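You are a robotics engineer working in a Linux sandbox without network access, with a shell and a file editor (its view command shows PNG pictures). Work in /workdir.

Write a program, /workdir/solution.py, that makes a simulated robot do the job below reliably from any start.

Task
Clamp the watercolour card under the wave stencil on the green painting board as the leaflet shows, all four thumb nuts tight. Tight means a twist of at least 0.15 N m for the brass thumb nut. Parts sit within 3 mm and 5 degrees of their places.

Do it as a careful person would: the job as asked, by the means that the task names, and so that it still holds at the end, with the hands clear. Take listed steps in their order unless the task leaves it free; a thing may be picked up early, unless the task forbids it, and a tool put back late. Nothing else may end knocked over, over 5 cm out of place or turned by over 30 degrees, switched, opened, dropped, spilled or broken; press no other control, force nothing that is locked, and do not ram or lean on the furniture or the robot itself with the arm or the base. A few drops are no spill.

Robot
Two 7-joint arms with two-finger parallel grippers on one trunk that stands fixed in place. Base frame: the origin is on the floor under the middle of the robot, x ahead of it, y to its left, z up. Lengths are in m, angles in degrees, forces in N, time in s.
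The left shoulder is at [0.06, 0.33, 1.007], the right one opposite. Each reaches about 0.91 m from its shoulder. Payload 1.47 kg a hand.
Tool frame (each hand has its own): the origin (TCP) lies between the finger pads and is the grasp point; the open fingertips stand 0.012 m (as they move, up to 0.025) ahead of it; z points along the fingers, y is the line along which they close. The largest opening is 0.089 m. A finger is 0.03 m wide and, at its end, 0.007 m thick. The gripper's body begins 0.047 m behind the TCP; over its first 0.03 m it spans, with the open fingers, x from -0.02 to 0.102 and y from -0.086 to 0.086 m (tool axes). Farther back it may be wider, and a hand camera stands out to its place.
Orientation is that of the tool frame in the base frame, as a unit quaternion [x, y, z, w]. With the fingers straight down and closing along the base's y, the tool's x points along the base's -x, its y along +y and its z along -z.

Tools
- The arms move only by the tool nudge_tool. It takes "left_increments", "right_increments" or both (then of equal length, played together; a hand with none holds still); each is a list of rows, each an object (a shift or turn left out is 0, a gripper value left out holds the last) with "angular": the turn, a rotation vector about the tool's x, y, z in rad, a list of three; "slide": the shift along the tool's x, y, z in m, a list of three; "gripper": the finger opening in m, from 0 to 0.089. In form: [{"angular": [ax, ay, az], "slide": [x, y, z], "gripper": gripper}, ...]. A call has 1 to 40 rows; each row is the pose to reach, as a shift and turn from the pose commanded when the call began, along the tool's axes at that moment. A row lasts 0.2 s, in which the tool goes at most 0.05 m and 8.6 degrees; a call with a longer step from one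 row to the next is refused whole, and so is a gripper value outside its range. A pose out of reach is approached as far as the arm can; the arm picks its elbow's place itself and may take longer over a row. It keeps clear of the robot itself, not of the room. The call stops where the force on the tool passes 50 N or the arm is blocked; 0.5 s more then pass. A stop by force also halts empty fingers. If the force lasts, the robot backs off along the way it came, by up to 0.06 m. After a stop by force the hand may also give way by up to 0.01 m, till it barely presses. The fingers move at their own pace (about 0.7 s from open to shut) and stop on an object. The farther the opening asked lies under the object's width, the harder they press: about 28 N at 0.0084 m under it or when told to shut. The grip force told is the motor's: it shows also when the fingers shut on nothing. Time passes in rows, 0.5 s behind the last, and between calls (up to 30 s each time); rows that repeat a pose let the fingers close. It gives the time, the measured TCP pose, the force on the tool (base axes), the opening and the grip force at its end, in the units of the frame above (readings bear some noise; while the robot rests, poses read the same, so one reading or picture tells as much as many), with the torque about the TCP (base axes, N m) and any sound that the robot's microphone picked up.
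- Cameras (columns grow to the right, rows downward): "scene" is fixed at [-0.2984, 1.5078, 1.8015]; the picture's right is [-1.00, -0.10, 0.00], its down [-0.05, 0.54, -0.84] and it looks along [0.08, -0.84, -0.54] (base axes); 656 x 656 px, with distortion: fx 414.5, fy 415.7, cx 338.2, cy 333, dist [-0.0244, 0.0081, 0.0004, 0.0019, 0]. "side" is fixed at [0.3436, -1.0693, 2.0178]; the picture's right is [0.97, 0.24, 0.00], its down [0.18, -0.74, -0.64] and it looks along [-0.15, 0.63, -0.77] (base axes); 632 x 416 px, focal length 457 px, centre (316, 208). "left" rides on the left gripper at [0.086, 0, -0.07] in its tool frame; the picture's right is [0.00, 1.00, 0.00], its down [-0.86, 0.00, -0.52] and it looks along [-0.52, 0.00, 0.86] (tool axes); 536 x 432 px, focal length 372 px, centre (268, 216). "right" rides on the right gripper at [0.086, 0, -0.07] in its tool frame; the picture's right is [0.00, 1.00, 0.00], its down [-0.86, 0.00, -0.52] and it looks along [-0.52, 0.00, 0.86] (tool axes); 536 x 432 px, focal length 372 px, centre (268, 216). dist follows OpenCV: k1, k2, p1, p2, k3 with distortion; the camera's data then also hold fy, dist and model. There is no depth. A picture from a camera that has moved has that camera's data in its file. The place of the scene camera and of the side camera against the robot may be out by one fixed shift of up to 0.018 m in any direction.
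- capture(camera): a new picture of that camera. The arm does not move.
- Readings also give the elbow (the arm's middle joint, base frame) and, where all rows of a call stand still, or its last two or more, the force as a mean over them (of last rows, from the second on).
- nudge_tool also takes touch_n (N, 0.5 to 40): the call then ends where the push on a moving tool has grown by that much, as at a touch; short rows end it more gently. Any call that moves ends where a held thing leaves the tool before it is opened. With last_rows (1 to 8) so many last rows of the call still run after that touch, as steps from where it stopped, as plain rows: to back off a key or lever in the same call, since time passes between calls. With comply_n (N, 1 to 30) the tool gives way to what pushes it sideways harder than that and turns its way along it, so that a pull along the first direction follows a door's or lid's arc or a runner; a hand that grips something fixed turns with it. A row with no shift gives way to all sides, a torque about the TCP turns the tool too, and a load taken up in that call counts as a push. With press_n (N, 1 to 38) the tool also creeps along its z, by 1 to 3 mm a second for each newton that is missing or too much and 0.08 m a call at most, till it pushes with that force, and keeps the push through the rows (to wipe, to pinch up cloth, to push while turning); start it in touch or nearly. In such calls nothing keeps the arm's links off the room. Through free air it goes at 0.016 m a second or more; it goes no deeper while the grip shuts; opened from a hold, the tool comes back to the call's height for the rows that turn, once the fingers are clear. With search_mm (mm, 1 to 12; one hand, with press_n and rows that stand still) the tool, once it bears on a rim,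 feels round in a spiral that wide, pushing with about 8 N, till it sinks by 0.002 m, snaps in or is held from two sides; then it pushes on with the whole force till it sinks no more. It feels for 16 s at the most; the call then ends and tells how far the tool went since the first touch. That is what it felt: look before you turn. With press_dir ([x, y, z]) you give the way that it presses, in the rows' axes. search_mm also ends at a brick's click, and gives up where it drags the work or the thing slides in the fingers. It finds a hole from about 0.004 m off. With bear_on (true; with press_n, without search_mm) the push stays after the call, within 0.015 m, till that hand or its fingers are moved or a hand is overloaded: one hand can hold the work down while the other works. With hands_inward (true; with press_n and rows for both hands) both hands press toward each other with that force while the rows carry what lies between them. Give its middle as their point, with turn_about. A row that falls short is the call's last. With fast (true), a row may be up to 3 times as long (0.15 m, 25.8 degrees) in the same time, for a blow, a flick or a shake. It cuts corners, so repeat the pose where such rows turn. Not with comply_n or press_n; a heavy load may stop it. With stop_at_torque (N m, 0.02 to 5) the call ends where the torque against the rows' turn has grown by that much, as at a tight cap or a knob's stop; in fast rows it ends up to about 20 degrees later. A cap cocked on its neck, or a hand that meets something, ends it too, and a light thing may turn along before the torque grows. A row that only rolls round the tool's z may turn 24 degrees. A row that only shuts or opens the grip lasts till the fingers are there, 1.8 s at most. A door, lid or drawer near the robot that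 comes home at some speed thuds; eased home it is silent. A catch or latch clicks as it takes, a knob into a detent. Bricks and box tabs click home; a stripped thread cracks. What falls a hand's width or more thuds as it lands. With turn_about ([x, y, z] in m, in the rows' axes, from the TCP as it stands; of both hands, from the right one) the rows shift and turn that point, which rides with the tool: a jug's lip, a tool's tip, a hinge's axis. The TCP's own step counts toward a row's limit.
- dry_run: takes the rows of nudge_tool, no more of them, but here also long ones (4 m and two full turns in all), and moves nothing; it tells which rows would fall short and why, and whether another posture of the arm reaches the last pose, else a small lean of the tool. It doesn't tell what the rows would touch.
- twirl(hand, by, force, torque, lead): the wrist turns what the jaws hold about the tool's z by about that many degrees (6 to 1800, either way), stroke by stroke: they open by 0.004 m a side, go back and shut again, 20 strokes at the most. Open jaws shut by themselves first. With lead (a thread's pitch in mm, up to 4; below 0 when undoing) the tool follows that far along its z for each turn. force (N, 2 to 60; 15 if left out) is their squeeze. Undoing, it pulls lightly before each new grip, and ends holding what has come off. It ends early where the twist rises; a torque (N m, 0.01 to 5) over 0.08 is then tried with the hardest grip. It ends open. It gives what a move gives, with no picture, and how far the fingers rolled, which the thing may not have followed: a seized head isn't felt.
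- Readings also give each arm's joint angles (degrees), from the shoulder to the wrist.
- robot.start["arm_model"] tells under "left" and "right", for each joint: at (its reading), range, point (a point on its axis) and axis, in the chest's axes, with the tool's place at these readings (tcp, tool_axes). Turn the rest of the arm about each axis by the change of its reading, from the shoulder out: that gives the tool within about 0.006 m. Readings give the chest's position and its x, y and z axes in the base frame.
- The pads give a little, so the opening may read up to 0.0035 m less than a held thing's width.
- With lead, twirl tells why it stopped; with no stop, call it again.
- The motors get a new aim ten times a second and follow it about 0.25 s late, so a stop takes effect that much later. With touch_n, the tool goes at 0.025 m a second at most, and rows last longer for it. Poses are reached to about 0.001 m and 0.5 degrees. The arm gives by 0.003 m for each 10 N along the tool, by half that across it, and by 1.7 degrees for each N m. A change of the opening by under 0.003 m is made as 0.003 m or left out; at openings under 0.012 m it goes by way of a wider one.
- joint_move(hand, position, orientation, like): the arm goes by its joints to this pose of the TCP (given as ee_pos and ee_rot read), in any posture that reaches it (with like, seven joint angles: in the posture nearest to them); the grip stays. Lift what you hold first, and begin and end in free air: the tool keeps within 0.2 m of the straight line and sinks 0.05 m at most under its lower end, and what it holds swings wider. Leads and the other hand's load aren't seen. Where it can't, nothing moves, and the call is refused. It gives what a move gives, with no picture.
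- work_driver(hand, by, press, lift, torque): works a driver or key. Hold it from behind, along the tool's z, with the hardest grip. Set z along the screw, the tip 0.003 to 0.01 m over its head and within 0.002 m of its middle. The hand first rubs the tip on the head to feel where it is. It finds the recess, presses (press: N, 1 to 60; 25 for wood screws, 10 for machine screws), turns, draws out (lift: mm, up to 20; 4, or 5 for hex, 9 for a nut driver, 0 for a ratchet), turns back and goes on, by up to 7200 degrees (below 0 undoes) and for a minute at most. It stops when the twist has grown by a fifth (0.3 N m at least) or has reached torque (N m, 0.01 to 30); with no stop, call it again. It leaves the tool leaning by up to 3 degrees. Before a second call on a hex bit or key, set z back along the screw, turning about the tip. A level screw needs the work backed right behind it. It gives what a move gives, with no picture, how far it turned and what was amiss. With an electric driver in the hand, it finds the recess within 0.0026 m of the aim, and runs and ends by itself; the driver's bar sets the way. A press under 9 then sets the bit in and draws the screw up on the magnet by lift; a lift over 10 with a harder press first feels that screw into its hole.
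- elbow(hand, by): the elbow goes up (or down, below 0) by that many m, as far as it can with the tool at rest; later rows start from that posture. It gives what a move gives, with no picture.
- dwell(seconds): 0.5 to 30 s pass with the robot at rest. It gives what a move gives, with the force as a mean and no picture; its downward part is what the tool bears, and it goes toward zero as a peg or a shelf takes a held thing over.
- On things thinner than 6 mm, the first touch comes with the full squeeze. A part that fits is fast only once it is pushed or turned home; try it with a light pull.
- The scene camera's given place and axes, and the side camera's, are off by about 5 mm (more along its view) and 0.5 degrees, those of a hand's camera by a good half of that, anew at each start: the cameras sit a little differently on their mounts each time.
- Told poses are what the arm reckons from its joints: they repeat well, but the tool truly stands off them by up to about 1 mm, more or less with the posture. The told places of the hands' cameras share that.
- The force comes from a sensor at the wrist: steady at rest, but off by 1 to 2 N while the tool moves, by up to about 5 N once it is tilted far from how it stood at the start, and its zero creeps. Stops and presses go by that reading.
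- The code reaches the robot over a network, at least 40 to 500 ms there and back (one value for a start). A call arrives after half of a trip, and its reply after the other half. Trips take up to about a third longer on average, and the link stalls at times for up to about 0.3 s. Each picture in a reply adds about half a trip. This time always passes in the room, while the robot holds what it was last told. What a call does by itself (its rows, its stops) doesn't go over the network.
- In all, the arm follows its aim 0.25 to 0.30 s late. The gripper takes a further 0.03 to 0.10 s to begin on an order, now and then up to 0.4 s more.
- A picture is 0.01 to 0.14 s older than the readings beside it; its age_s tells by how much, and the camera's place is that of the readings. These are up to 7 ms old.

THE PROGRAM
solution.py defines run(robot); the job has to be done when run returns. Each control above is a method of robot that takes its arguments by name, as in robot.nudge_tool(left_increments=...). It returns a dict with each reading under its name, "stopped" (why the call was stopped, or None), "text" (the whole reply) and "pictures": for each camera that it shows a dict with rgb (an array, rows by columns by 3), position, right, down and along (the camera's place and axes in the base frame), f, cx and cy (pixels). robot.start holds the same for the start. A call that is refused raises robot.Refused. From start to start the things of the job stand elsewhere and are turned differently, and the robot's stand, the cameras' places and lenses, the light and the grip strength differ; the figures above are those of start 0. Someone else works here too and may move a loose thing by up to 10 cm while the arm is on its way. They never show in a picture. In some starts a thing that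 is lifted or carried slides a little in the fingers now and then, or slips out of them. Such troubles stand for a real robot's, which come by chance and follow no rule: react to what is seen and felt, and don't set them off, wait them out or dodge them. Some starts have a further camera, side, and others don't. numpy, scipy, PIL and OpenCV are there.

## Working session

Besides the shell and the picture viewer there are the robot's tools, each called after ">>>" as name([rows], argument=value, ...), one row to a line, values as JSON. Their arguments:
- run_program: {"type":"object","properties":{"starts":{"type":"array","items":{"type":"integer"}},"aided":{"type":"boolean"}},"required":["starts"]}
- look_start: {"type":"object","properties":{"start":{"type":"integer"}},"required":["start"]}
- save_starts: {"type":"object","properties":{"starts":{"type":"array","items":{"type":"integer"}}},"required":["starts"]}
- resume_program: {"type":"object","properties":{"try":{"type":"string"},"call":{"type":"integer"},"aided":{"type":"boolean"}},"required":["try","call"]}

Start 0 reads:
time_s: 0.0
left_ee_pos: [0.45, 0.1076, 1.0375]
left_ee_rot: [-0.001, 1.0, 0.0, 0.0]
left_contact_force: [0.0, 0.0, 0.0]
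left_moment: [0.0, 0.0, 0.0]
left_gripper_width: 0.0889
left_finger_force: 0.1
left_joint angles: [27.4, -5.8, 2.2, 111.8, 0.3, 74.0, -150.4]
left_elbow: [0.0791, 0.318, 1.3041]
right_ee_pos: [0.3244, -0.631, 0.9934]
right_ee_rot: [0.0, 1.0, 0.0, 0.0]
right_contact_force: [0.0, 0.0, 0.0]
right_moment: [0.0, 0.0, 0.0]
right_gripper_width: 0.0889
right_finger_force: 0.0
right_joint angles: [-29.3, -14.9, -17.7, 127.3, -4.9, 67.0, 135.5]
right_elbow: [0.0291, -0.331, 1.303]
chest position: [0.0001, -0.0002, 1.0071]
chest axes: [[1.0, 0.0004, 0.0], [-0.0004, 1.0, 0.0], [0.0, 0.0, 1.0]]
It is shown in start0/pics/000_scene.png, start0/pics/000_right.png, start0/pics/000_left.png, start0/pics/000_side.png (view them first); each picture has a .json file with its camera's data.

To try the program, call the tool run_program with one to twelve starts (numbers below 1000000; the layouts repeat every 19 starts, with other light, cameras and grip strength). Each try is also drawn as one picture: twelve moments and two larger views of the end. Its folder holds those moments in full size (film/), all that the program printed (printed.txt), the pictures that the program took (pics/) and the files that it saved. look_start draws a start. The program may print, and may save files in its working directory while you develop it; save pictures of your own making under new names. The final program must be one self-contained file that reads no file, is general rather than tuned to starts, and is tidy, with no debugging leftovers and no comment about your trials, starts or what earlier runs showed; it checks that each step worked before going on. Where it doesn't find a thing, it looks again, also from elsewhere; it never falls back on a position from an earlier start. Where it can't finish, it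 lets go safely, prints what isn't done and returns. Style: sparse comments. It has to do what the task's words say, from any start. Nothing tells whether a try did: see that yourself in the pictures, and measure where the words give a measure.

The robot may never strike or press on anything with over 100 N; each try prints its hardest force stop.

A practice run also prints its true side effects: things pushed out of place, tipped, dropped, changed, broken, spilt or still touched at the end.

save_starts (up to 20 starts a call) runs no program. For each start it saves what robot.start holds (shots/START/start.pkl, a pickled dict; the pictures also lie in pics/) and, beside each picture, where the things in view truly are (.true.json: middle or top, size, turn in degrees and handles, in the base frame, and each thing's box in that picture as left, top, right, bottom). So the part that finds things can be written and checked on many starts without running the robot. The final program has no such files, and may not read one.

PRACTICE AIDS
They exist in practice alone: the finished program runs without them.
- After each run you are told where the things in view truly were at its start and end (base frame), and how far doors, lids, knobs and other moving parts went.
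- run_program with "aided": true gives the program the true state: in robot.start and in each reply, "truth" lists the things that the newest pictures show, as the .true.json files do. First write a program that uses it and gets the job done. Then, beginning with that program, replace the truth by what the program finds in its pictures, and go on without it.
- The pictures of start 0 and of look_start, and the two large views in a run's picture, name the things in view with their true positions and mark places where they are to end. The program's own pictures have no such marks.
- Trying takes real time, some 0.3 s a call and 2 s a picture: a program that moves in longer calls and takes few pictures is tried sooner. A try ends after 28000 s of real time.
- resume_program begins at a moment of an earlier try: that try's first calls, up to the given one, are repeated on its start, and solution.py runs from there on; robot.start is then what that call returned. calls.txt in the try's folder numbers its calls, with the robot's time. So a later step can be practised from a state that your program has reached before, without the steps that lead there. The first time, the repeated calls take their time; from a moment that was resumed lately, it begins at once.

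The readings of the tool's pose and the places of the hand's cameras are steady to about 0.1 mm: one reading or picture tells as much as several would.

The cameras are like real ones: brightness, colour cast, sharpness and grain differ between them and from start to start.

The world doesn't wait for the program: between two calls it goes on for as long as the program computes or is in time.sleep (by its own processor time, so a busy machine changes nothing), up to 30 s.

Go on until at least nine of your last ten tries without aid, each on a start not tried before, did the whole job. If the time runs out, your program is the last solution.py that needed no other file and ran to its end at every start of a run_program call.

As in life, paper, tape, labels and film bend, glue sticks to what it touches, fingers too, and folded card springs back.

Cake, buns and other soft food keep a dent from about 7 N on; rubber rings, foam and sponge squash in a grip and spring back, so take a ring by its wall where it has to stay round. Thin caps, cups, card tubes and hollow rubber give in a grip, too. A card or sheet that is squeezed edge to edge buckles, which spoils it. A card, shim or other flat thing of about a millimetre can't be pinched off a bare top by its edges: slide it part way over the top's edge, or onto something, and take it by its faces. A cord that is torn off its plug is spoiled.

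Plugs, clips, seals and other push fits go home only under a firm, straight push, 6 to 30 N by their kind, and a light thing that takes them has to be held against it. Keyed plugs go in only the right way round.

```bash
cd /workdir; ls -laR . | head -60; nproc; free -g; python3 -V
```

```text
.:
total 16
drwxr-xr-x  4 agent agent 4096 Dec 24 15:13 .
drwxr-xr-x 22 root  root  4096 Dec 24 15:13 ..
drwxr-xr-x  2 agent agent 4096 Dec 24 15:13 pics
drwxr-xr-x  3 agent agent 4096 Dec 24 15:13 start0

./pics:
total 8
drwxr-xr-x 2 agent agent 4096 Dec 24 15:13 .
drwxr-xr-x 4 agent agent 4096 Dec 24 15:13 ..

./start0:
total 12
drwxr-xr-x 3 agent agent 4096 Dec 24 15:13 .
drwxr-xr-x 4 agent agent 4096 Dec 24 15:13 ..
drwxr-xr-x 2 agent agent 4096 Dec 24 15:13 pics

./start0/pics:
total 1624
drwxr-xr-x 2 agent agent   4096 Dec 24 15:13 .
drwxr-xr-x 3 agent agent   4096 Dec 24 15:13 ..
-rw-r--r-- 1 agent agent    196 Jan  1  1970 000_left.json
-rw-r--r-- 1 agent agent 343581 Jan  1  1970 000_left.png
-rw-r--r-- 1 agent agent    194 Jan  1  1970 000_right.json
-rw-r--r-- 1 agent agent 222018 Jan  1  1970 000_right.png
-rw-r--r-- 1 agent agent    277 Jan  1  1970 000_scene.json
-rw-r--r-- 1 agent agent 610477 Jan  1  1970 000_scene.png
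-rw-r--r-- 1 agent agent    197 Jan  1  1970 000_side.json
-rw-r--r-- 1 agent agent 452685 Jan  1  1970 000_side.png
2
               total        used        free      shared  buff/cache   available
Mem:               3           0           3           0           0           3
Swap:              0           0           0
Python 3.13.15
```

View /workdir/start0/pics/000_scene.png

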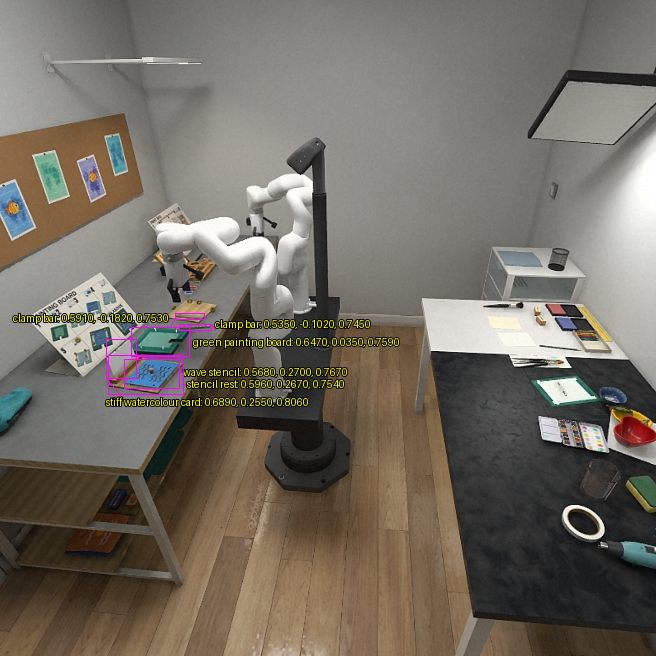

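View /workdir/start0/pics/000_right.png

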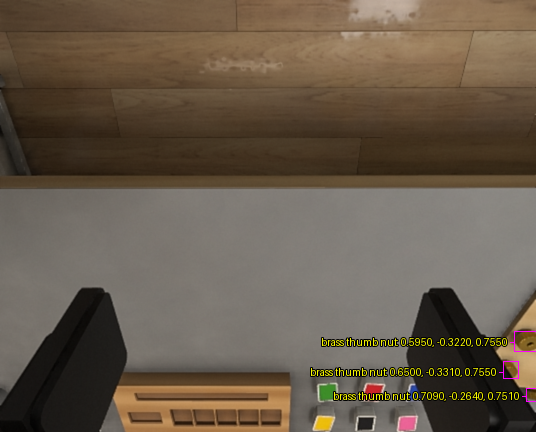

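View /workdir/start0/pics/000_left.png

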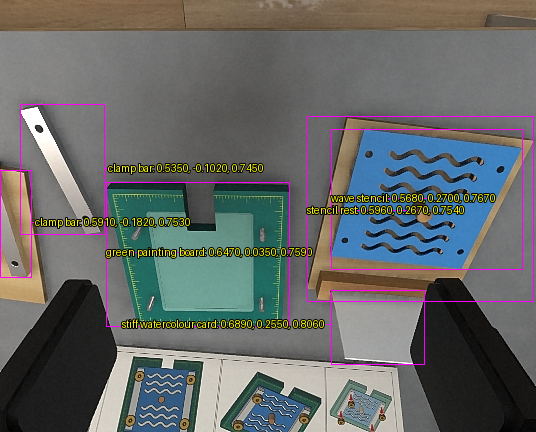

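View /workdir/start0/pics/000_side.png

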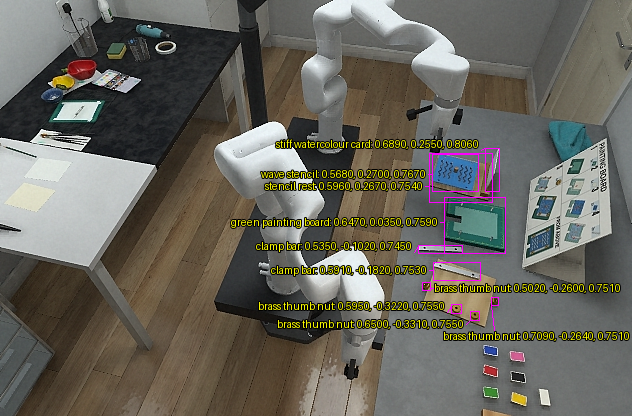

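>>> save_starts(starts=[0,1,2,3,4,5,6,7,8,9,10,11,12,13,14,15,16,17,18])

```text
shots/0: start.pkl, pics/000_scene.true.json, pics/000_right.true.json, pics/000_left.true.json, pics/000_side.true.json
shots/1: start.pkl, pics/000_scene.true.json, pics/000_right.true.json, pics/000_left.true.json, pics/000_side.true.json
shots/2: start.pkl, pics/000_scene.true.json, pics/000_right.true.json, pics/000_left.true.json, pics/000_side.true.json
shots/3: start.pkl, pics/000_scene.true.json, pics/000_right.true.json, pics/000_left.true.json, pics/000_side.true.json
shots/4: start.pkl, pics/000_scene.true.json, pics/000_right.true.json, pics/000_left.true.json, pics/000_side.true.json
shots/5: start.pkl, pics/000_scene.true.json, pics/000_right.true.json, pics/000_left.true.json, pics/000_side.true.json
shots/6: start.pkl, pics/000_scene.true.json, pics/000_right.true.json, pics/000_left.true.json, pics/000_side.true.json
shots/7: start.pkl, pics/000_scene.true.json, pics/000_right.true.json, pics/000_left.true.json, pics/000_side.true.json
shots/8: start.pkl, pics/000_scene.true.json, pics/000_right.true.json, pics/000_left.true.json, pics/000_side.true.json
shots/9: start.pkl, pics/000_scene.true.json, pics/000_right.true.json, pics/000_left.true.json, pics/000_side.true.json
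shots/10: start.pkl, pics/000_scene.true.json, pics/000_right.true.json, pics/000_left.true.json, pics/000_side.true.json
shots/11: start.pkl, pics/000_scene.true.json, pics/000_right.true.json, pics/000_left.true.json, pics/000_side.true.json
shots/12: start.pkl, pics/000_scene.true.json, pics/000_right.true.json, pics/000_left.true.json, pics/000_side.true.json
shots/13: start.pkl, pics/000_scene.true.json, pics/000_right.true.json, pics/000_left.true.json, pics/000_side.true.json
shots/14: start.pkl, pics/000_scene.true.json, pics/000_right.true.json, pics/000_left.true.json, pics/000_side.true.json
shots/15: start.pkl, pics/000_scene.true.json, pics/000_right.true.json, pics/000_left.true.json, pics/000_side.true.json
shots/16: start.pkl, pics/000_scene.true.json, pics/000_right.true.json, pics/000_left.true.json, pics/000_side.true.json
shots/17: start.pkl, pics/000_scene.true.json, pics/000_right.true.json, pics/000_left.true.json, pics/000_side.true.json
shots/18: start.pkl, pics/000_scene.true.json, pics/000_right.true.json, pics/000_left.true.json, pics/000_side.true.json
```

```bash
cd /workdir; cat start0/pics/*.json; echo; find shots | head -30; pip list 2>/dev/null
```

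```text
{"position": [0.3634, 0.1064, 1.107], "right": [-0.0005, 1.0, -0.0012], "down": [0.8558, 0.0011, 0.5172], "along": [0.5172, -0.0007, -0.8558], "f": 372.1, "cx": 268.0, "cy": 216.0, "age_s": 0.105}{"position": [0.2376, -0.631, 1.0642], "right": [0.0018, 1.0, -0.0001], "down": [0.8559, -0.0015, 0.517], "along": [0.517, -0.001, -0.8559], "f": 372.1, "cx": 268.0, "cy": 216.0, "age_s": 0.105}{"position": [-0.2984, 1.5078, 1.8015], "right": [-0.9955, -0.0952, 0.0], "down": [-0.0517, 0.5409, -0.8395], "along": [0.0799, -0.8357, -0.5434], "f": 414.5, "cx": 338.2, "cy": 333.0, "fy": 415.7, "dist": [-0.0244, 0.0081, 0.0004, 0.0019, 0], "model": "radial", "age_s": 0.08}{"position": [0.3436, -1.0693, 2.0178], "right": [0.9719, 0.2354, 0.0], "down": [0.1802, -0.744, -0.6434], "along": [-0.1515, 0.6254, -0.7655], "f": 457.4, "cx": 316.0, "cy": 208.0, "age_s": 0.086}
shots
shots/3
shots/3/start.pkl
shots/3/pics
shots/3/pics/000_scene.png
shots/3/pics/000_left.json
shots/3/pics/000_left.png
shots/3/pics/000_side.true.json
shots/3/pics/000_scene.json
shots/3/pics/000_scene.true.json
shots/3/pics/000_right.true.json
shots/3/pics/000_right.png
shots/3/pics/000_left.true.json
shots/3/pics/000_side.json
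shots/3/pics/000_right.json
shots/3/pics/000_side.png
shots/8
shots/8/start.pkl
shots/8/pics
shots/8/pics/000_scene.png
shots/8/pics/000_left.json
shots/8/pics/000_left.png
shots/8/pics/000_side.true.json
shots/8/pics/000_scene.json
shots/8/pics/000_scene.true.json
shots/8/pics/000_right.true.json
shots/8/pics/000_right.png
shots/8/pics/000_left.true.json
shots/8/pics/000_side.json
shots/8/pics/000_right.json
```

```bash
cd /workdir; python3 -c "
import pickle,json
s=pickle.load(open('shots/0/start.pkl','rb'))
for k,v in s.items():
    if k=='pictures':
        for c,p in v.items(): print(c,{a:(b.shape if hasattr(b,'shape') and a=='rgb' else b) for a,b in p.items()})
    else: print(k,repr(v))
"; for c in scene left right side; do echo $c; cat shots/0/pics/000_$c.true.json; echo; done; python3 -c "
import numpy,scipy,cv2,PIL; print(numpy.__version__,scipy.__version__,cv2.__version__,PIL.__version__)"; python3 -c "import matplotlib" ; python3 -c "import sklearn"; python3 -c "import torch"; which gcc g++
```

```text
stopped None
text 'time_s: 0.0\nleft_ee_pos: [0.45, 0.1076, 1.0375]\nleft_ee_rot: [-0.001, 1.0, 0.0, 0.0]\nleft_contact_force: [0.0, 0.0, 0.0]\nleft_moment: [0.0, 0.0, 0.0]\nleft_gripper_width: 0.0889\nleft_finger_force: 0.1\nleft_joint angles: [27.4, -5.8, 2.2, 111.8, 0.3, 74.0, -150.4]\nleft_elbow: [0.0791, 0.318, 1.3041]\nright_ee_pos: [0.3244, -0.631, 0.9934]\nright_ee_rot: [0.0, 1.0, 0.0, 0.0]\nright_contact_force: [0.0, 0.0, 0.0]\nright_moment: [0.0, 0.0, 0.0]\nright_gripper_width: 0.0889\nright_finger_force: 0.0\nright_joint angles: [-29.3, -14.9, -17.7, 127.3, -4.9, 67.0, 135.5]\nright_elbow: [0.0291, -0.331, 1.303]\nchest position: [0.0001, -0.0002, 1.0071]\nchest axes: [[1.0, 0.0004, 0.0], [-0.0004, 1.0, 0.0], [0.0, 0.0, 1.0]]'
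time_s 0.0
left_ee_pos [0.45, 0.1076, 1.0375]
left_ee_rot [-0.001, 1.0, 0.0, 0.0]
left_contact_force [0.0, 0.0, 0.0]
left_moment [0.0, 0.0, 0.0]
left_gripper_width 0.0889
left_finger_force 0.1
left_joint angles [27.4, -5.8, 2.2, 111.8, 0.3, 74.0, -150.4]
left_elbow [0.0791, 0.318, 1.3041]
right_ee_pos [0.3244, -0.631, 0.9934]
right_ee_rot [0.0, 1.0, 0.0, 0.0]
right_contact_force [0.0, 0.0, 0.0]
right_moment [0.0, 0.0, 0.0]
right_gripper_width 0.0889
right_finger_force 0.0
right_joint angles [-29.3, -14.9, -17.7, 127.3, -4.9, 67.0, 135.5]
right_elbow [0.0291, -0.331, 1.303]
chest position [0.0001, -0.0002, 1.0071]
chest axes [[1.0, 0.0004, 0.0], [-0.0004, 1.0, 0.0], [0.0, 0.0, 1.0]]
scene {'position': array([-0.2984,  1.5078,  1.8015]), 'right': array([-0.9955, -0.0952,  0.    ]), 'down': array([-0.0517,  0.5409, -0.8395]), 'along': array([ 0.0799, -0.8357, -0.5434]), 'f': 414.5, 'cx': 338.2, 'cy': 333.0, 'fy': 415.7, 'dist': array([-0.0244,  0.0081,  0.0004,  0.0019,  0.    ]), 'model': 'radial', 'age_s': 0.08, 'rgb': (656, 656, 3)}
right {'position': array([ 0.2376, -0.631 ,  1.0642]), 'right': array([ 1.8e-03,  1.0e+00, -1.0e-04]), 'down': array([ 0.8559, -0.0015,  0.517 ]), 'along': array([ 0.517 , -0.001 , -0.8559]), 'f': 372.1, 'cx': 268.0, 'cy': 216.0, 'age_s': 0.105, 'rgb': (432, 536, 3)}
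left {'position': array([0.3634, 0.1064, 1.107 ]), 'right': array([-5.0e-04,  1.0e+00, -1.2e-03]), 'down': array([0.8558, 0.0011, 0.5172]), 'along': array([ 5.172e-01, -7.000e-04, -8.558e-01]), 'f': 372.1, 'cx': 268.0, 'cy': 216.0, 'age_s': 0.105, 'rgb': (432, 536, 3)}
side {'position': array([ 0.3436, -1.0693,  2.0178]), 'right': array([0.9719, 0.2354, 0.    ]), 'down': array([ 0.1802, -0.744 , -0.6434]), 'along': array([-0.1515,  0.6254, -0.7655]), 'f': 457.4, 'cx': 316.0, 'cy': 208.0, 'age_s': 0.086, 'rgb': (416, 632, 3)}
arm_model {'left': {'at': [27.38, -5.82, 2.19, 111.77, 0.27, 74.03, -150.44], 'range': [[-175.0, 175.0], [-116.0, 118.0], [-175.0, 175.0], [-3.0, 181.0], [-175.0, 175.0], [-95.0, 178.0], [-175.0, 175.0]], 'point': [[0.06, 0.33, 0.0], [0.06, 0.33, 0.0], [0.0336, 0.3437, 0.2915], [0.079, 0.3179, 0.2968], [0.384, 0.145, 0.2772], [0.384, 0.145, 0.2772], [0.4502, 0.1075, 0.1802]], 'axis': [[0.0, 0.0, -1.0], [0.4599, 0.888, 0.0], [0.09, -0.0466, -0.9948], [0.4934, 0.8698, 0.0039], [-0.8368, 0.4735, 0.2748], [0.4923, 0.8704, -0.0006], [0.0, 0.0007, 1.0]], 'slides': [False, False, False, False, False, False, False], 'tcp': [0.4502, 0.1074, 0.0304], 'tool_axes': [[-1.0, -0.0012, 0.0], [-0.0012, 1.0, -0.0007], [0.0, -0.0007, -1.0]]}, 'right': {'at': [-29.31, -14.9, -17.74, 127.33, -4.87, 66.99, 135.47], 'range': [[-175.0, 175.0], [-116.0, 118.0], [-175.0, 175.0], [-3.0, 181.0], [-175.0, 175.0], [-95.0, 178.0], [-175.0, 175.0]], 'point': [[0.06, -0.33, 0.0], [0.06, -0.33, 0.0], [-0.0057, -0.2931, 0.2831], [0.0286, -0.3307, 0.296], [0.27, -0.5779, 0.233], [0.27, -0.5779, 0.233], [0.3241, -0.6312, 0.136]], 'axis': [[0.0, 0.0, 1.0], [0.4896, 0.872, 0.0], [-0.2242, 0.1259, 0.9664], [0.7231, 0.6863, 0.0784], [0.6555, -0.6459, -0.3913], [0.702, 0.7122, 0.0002], [-0.0002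, 0.0005, -1.0]], 'slides': [False, False, False, False, False, False, False], 'tcp': [0.3241, -0.6311, -0.0138], 'tool_axes': [[-1.0, 0.001, 0.0002], [0.001, 1.0, 0.0005], [-0.0002, 0.0005, -1.0]]}}
scene
{"time_s": 0.0, "things": [{"name": "green painting board", "centre": [0.647, 0.035, 0.759], "size": [0.19, 0.2, 0.038], "yaw": -91.0, "tilt": 0, "foot_top_z": [0.74, 0.777], "box": [131, 327, 189, 356]}, {"name": "stiff watercolour card", "centre": [0.689, 0.255, 0.806], "size": [0.108, 0.14, 0.002], "yaw": 173.0, "tilt": 88, "foot_top_z": [0.752, 0.86], "box": [106, 339, 136, 378]}, {"name": "wave stencil", "centre": [0.568, 0.27, 0.767], "size": [0.158, 0.152, 0.022], "yaw": -97.0, "tilt": 0, "foot_top_z": [0.756, 0.778], "box": [124, 359, 179, 388]}, {"name": "clamp bar", "centre": [0.535, -0.102, 0.745], "size": [0.018, 0.144, 0.01], "yaw": -79.0, "tilt": 0, "foot_top_z": [0.74, 0.75], "box": [179, 324, 211, 330]}, {"name": "clamp bar", "centre": [0.591, -0.182, 0.753], "size": [0.018, 0.144, 0.01], "yaw": -96.0, "tilt": 0, "foot_top_z": [0.748, 0.758], "box": [175, 313, 204, 319]}, {"name": "brass thumb nut", "centre": [0.595, -0.322, 0.755], "size": [0.026, 0.025, 0.014], "yaw": -127.0, "tilt": 0, "foot_top_z": [0.748, 0.762]}, {"name": "brass thumb nut", "centre": [0.502, -0.26, 0.751], "size": [0.026, 0.025, 0.014], "yaw": 144.0, "tilt": 46, "foot_top_z": [0.734, 0.767]}, {"name": "brass thumb nut", "centre": [0.65, -0.331, 0.755], "size": [0.026, 0.025, 0.014], "yaw": 99.0, "tilt": 0, "foot_top_z": [0.748, 0.762]}, {"name": "brass thumb nut", "centre": [0.709, -0.264, 0.751], "size": [0.026, 0.025, 0.014], "yaw": -112.0, "tilt": 42, "foot_top_z": [0.736, 0.766]}, {"name": "stencil rest", "centre": [0.596, 0.267, 0.754], "size": [0.19, 0.22, 0.028], "yaw": -97.0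, "tilt": 0, "foot_top_z": [0.74, 0.768], "box": [108, 355, 183, 394]}]}
left
{"time_s": 0.0, "things": [{"name": "green painting board", "centre": [0.647, 0.035, 0.759], "size": [0.19, 0.2, 0.038], "yaw": -91.0, "tilt": 0, "foot_top_z": [0.74, 0.777], "box": [106, 182, 289, 326]}, {"name": "stiff watercolour card", "centre": [0.689, 0.255, 0.806], "size": [0.108, 0.14, 0.002], "yaw": 173.0, "tilt": 88, "foot_top_z": [0.752, 0.86], "box": [331, 290, 424, 364]}, {"name": "wave stencil", "centre": [0.568, 0.27, 0.767], "size": [0.158, 0.152, 0.022], "yaw": -97.0, "tilt": 0, "foot_top_z": [0.756, 0.778], "box": [331, 129, 522, 269]}, {"name": "clamp bar", "centre": [0.535, -0.102, 0.745], "size": [0.018, 0.144, 0.01], "yaw": -79.0, "tilt": 0, "foot_top_z": [0.74, 0.75], "box": [20, 104, 104, 234]}, {"name": "clamp bar", "centre": [0.591, -0.182, 0.753], "size": [0.018, 0.144, 0.01], "yaw": -96.0, "tilt": 0, "foot_top_z": [0.748, 0.758], "box": [0, 170, 31, 277]}, {"name": "brass thumb nut", "centre": [0.595, -0.322, 0.755], "size": [0.026, 0.025, 0.014], "yaw": -127.0, "tilt": 0, "foot_top_z": [0.748, 0.762]}, {"name": "brass thumb nut", "centre": [0.502, -0.26, 0.751], "size": [0.026, 0.025, 0.014], "yaw": 144.0, "tilt": 46, "foot_top_z": [0.734, 0.767]}, {"name": "brass thumb nut", "centre": [0.65, -0.331, 0.755], "size": [0.026, 0.025, 0.014], "yaw": 99.0, "tilt": 0, "foot_top_z": [0.748, 0.762]}, {"name": "brass thumb nut", "centre": [0.709, -0.264, 0.751], "size": [0.026, 0.025, 0.014], "yaw": -112.0, "tilt": 42, "foot_top_z": [0.736, 0.766]}, {"name": "stencil rest", "centre": [0.596, 0.267, 0.754], "size": [0.19, 0.22, 0.028], "yaw": -97.0, "tilt": 0, "foot_top_z": [0.74, 0.768], "box": [307, 116, 533, 301]}]}
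right
{"time_s": 0.0, "things": [{"name": "green painting board", "centre": [0.647, 0.035, 0.759], "size": [0.19, 0.2, 0.038], "yaw": -91.0, "tilt": 0, "foot_top_z": [0.74, 0.777]}, {"name": "stiff watercolour card", "centre": [0.689, 0.255, 0.806], "size": [0.108, 0.14, 0.002], "yaw": 173.0, "tilt": 88, "foot_top_z": [0.752, 0.86]}, {"name": "wave stencil", "centre": [0.568, 0.27, 0.767], "size": [0.158, 0.152, 0.022], "yaw": -97.0, "tilt": 0, "foot_top_z": [0.756, 0.778]}, {"name": "clamp bar", "centre": [0.535, -0.102, 0.745], "size": [0.018, 0.144, 0.01], "yaw": -79.0, "tilt": 0, "foot_top_z": [0.74, 0.75]}, {"name": "clamp bar", "centre": [0.591, -0.182, 0.753], "size": [0.018, 0.144, 0.01], "yaw": -96.0, "tilt": 0, "foot_top_z": [0.748, 0.758]}, {"name": "brass thumb nut", "centre": [0.595, -0.322, 0.755], "size": [0.026, 0.025, 0.014], "yaw": -127.0, "tilt": 0, "foot_top_z": [0.748, 0.762], "box": [514, 331, 536, 351]}, {"name": "brass thumb nut", "centre": [0.502, -0.26, 0.751], "size": [0.026, 0.025, 0.014], "yaw": 144.0, "tilt": 46, "foot_top_z": [0.734, 0.767]}, {"name": "brass thumb nut", "centre": [0.65, -0.331, 0.755], "size": [0.026, 0.025, 0.014], "yaw": 99.0, "tilt": 0, "foot_top_z": [0.748, 0.762], "box": [503, 361, 518, 378]}, {"name": "brass thumb nut", "centre": [0.709, -0.264, 0.751], "size": [0.026, 0.025, 0.014], "yaw": -112.0, "tilt": 42, "foot_top_z": [0.736, 0.766], "box": [526, 388, 536, 401]}, {"name": "stencil rest", "centre": [0.596, 0.267, 0.754], "size": [0.19, 0.22, 0.028], "yaw": -97.0, "tilt": 0, "foot_top_z": [0.74, 0.768]}]}
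side
{"time_s": 0.0, "things": [{"name": "green painting board", "centre": [0.647, 0.035, 0.759], "size": [0.19, 0.2, 0.038], "yaw": -91.0, "tilt": 0, "foot_top_z": [0.74, 0.777], "box": [444, 197, 505, 253]}, {"name": "stiff watercolour card", "centre": [0.689, 0.255, 0.806], "size": [0.108, 0.14, 0.002], "yaw": 173.0, "tilt": 88, "foot_top_z": [0.752, 0.86], "box": [485, 148, 499, 191]}, {"name": "wave stencil", "centre": [0.568, 0.27, 0.767], "size": [0.158, 0.152, 0.022], "yaw": -97.0, "tilt": 0, "foot_top_z": [0.756, 0.778], "box": [432, 154, 478, 191]}, {"name": "clamp bar", "centre": [0.535, -0.102, 0.745], "size": [0.018, 0.144, 0.01], "yaw": -79.0, "tilt": 0, "foot_top_z": [0.74, 0.75], "box": [418, 245, 462, 253]}, {"name": "clamp bar", "centre": [0.591, -0.182, 0.753], "size": [0.018, 0.144, 0.01], "yaw": -96.0, "tilt": 0, "foot_top_z": [0.748, 0.758], "box": [433, 262, 480, 280]}, {"name": "brass thumb nut", "centre": [0.595, -0.322, 0.755], "size": [0.026, 0.025, 0.014], "yaw": -127.0, "tilt": 0, "foot_top_z": [0.748, 0.762], "box": [451, 304, 461, 313]}, {"name": "brass thumb nut", "centre": [0.502, -0.26, 0.751], "size": [0.026, 0.025, 0.014], "yaw": 144.0, "tilt": 46, "foot_top_z": [0.734, 0.767], "box": [422, 282, 430, 290]}, {"name": "brass thumb nut", "centre": [0.65, -0.331, 0.755], "size": [0.026, 0.025, 0.014], "yaw": 99.0, "tilt": 0, "foot_top_z": [0.748, 0.762], "box": [470, 311, 479, 320]}, {"name": "brass thumb nut", "centre": [0.709, -0.264, 0.751], "size": [0.026, 0.025, 0.014], "yaw": -112.0, "tilt": 42, "foot_top_z": [0.736, 0.766], "box": [491, 297, 498, 305]}, {"name": "stencil rest", "centre": [0.596, 0.267, 0.754], "size": [0.19, 0.22, 0.028], "yaw": -97.0, "tilt": 0, "foot_top_z": [0.74, 0.768], "box": [429, 153, 492, 202]}]}
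2.3.5 1.16.1 4.12.0 12.3.0Traceback (most recent call last):
  File "<string>", line 1, in <module>
    import matplotlib
ModuleNotFoundError: No module named 'matplotlib'
Traceback (most recent call last):
  File "<string>", line 1, in <module>
    import sklearn
ModuleNotFoundError: No module named 'sklearn'
Traceback (most recent call last):
  File "<string>", line 1, in <module>
    import torch
ModuleNotFoundError: No module named 'torch'
which: no gcc in (/usr/local/sbin:/usr/local/bin:/usr/sbin:/usr/bin:/sbin:/bin)
which: no g++ in (/usr/local/sbin:/usr/local/bin:/usr/sbin:/usr/bin:/sbin:/bin)
```

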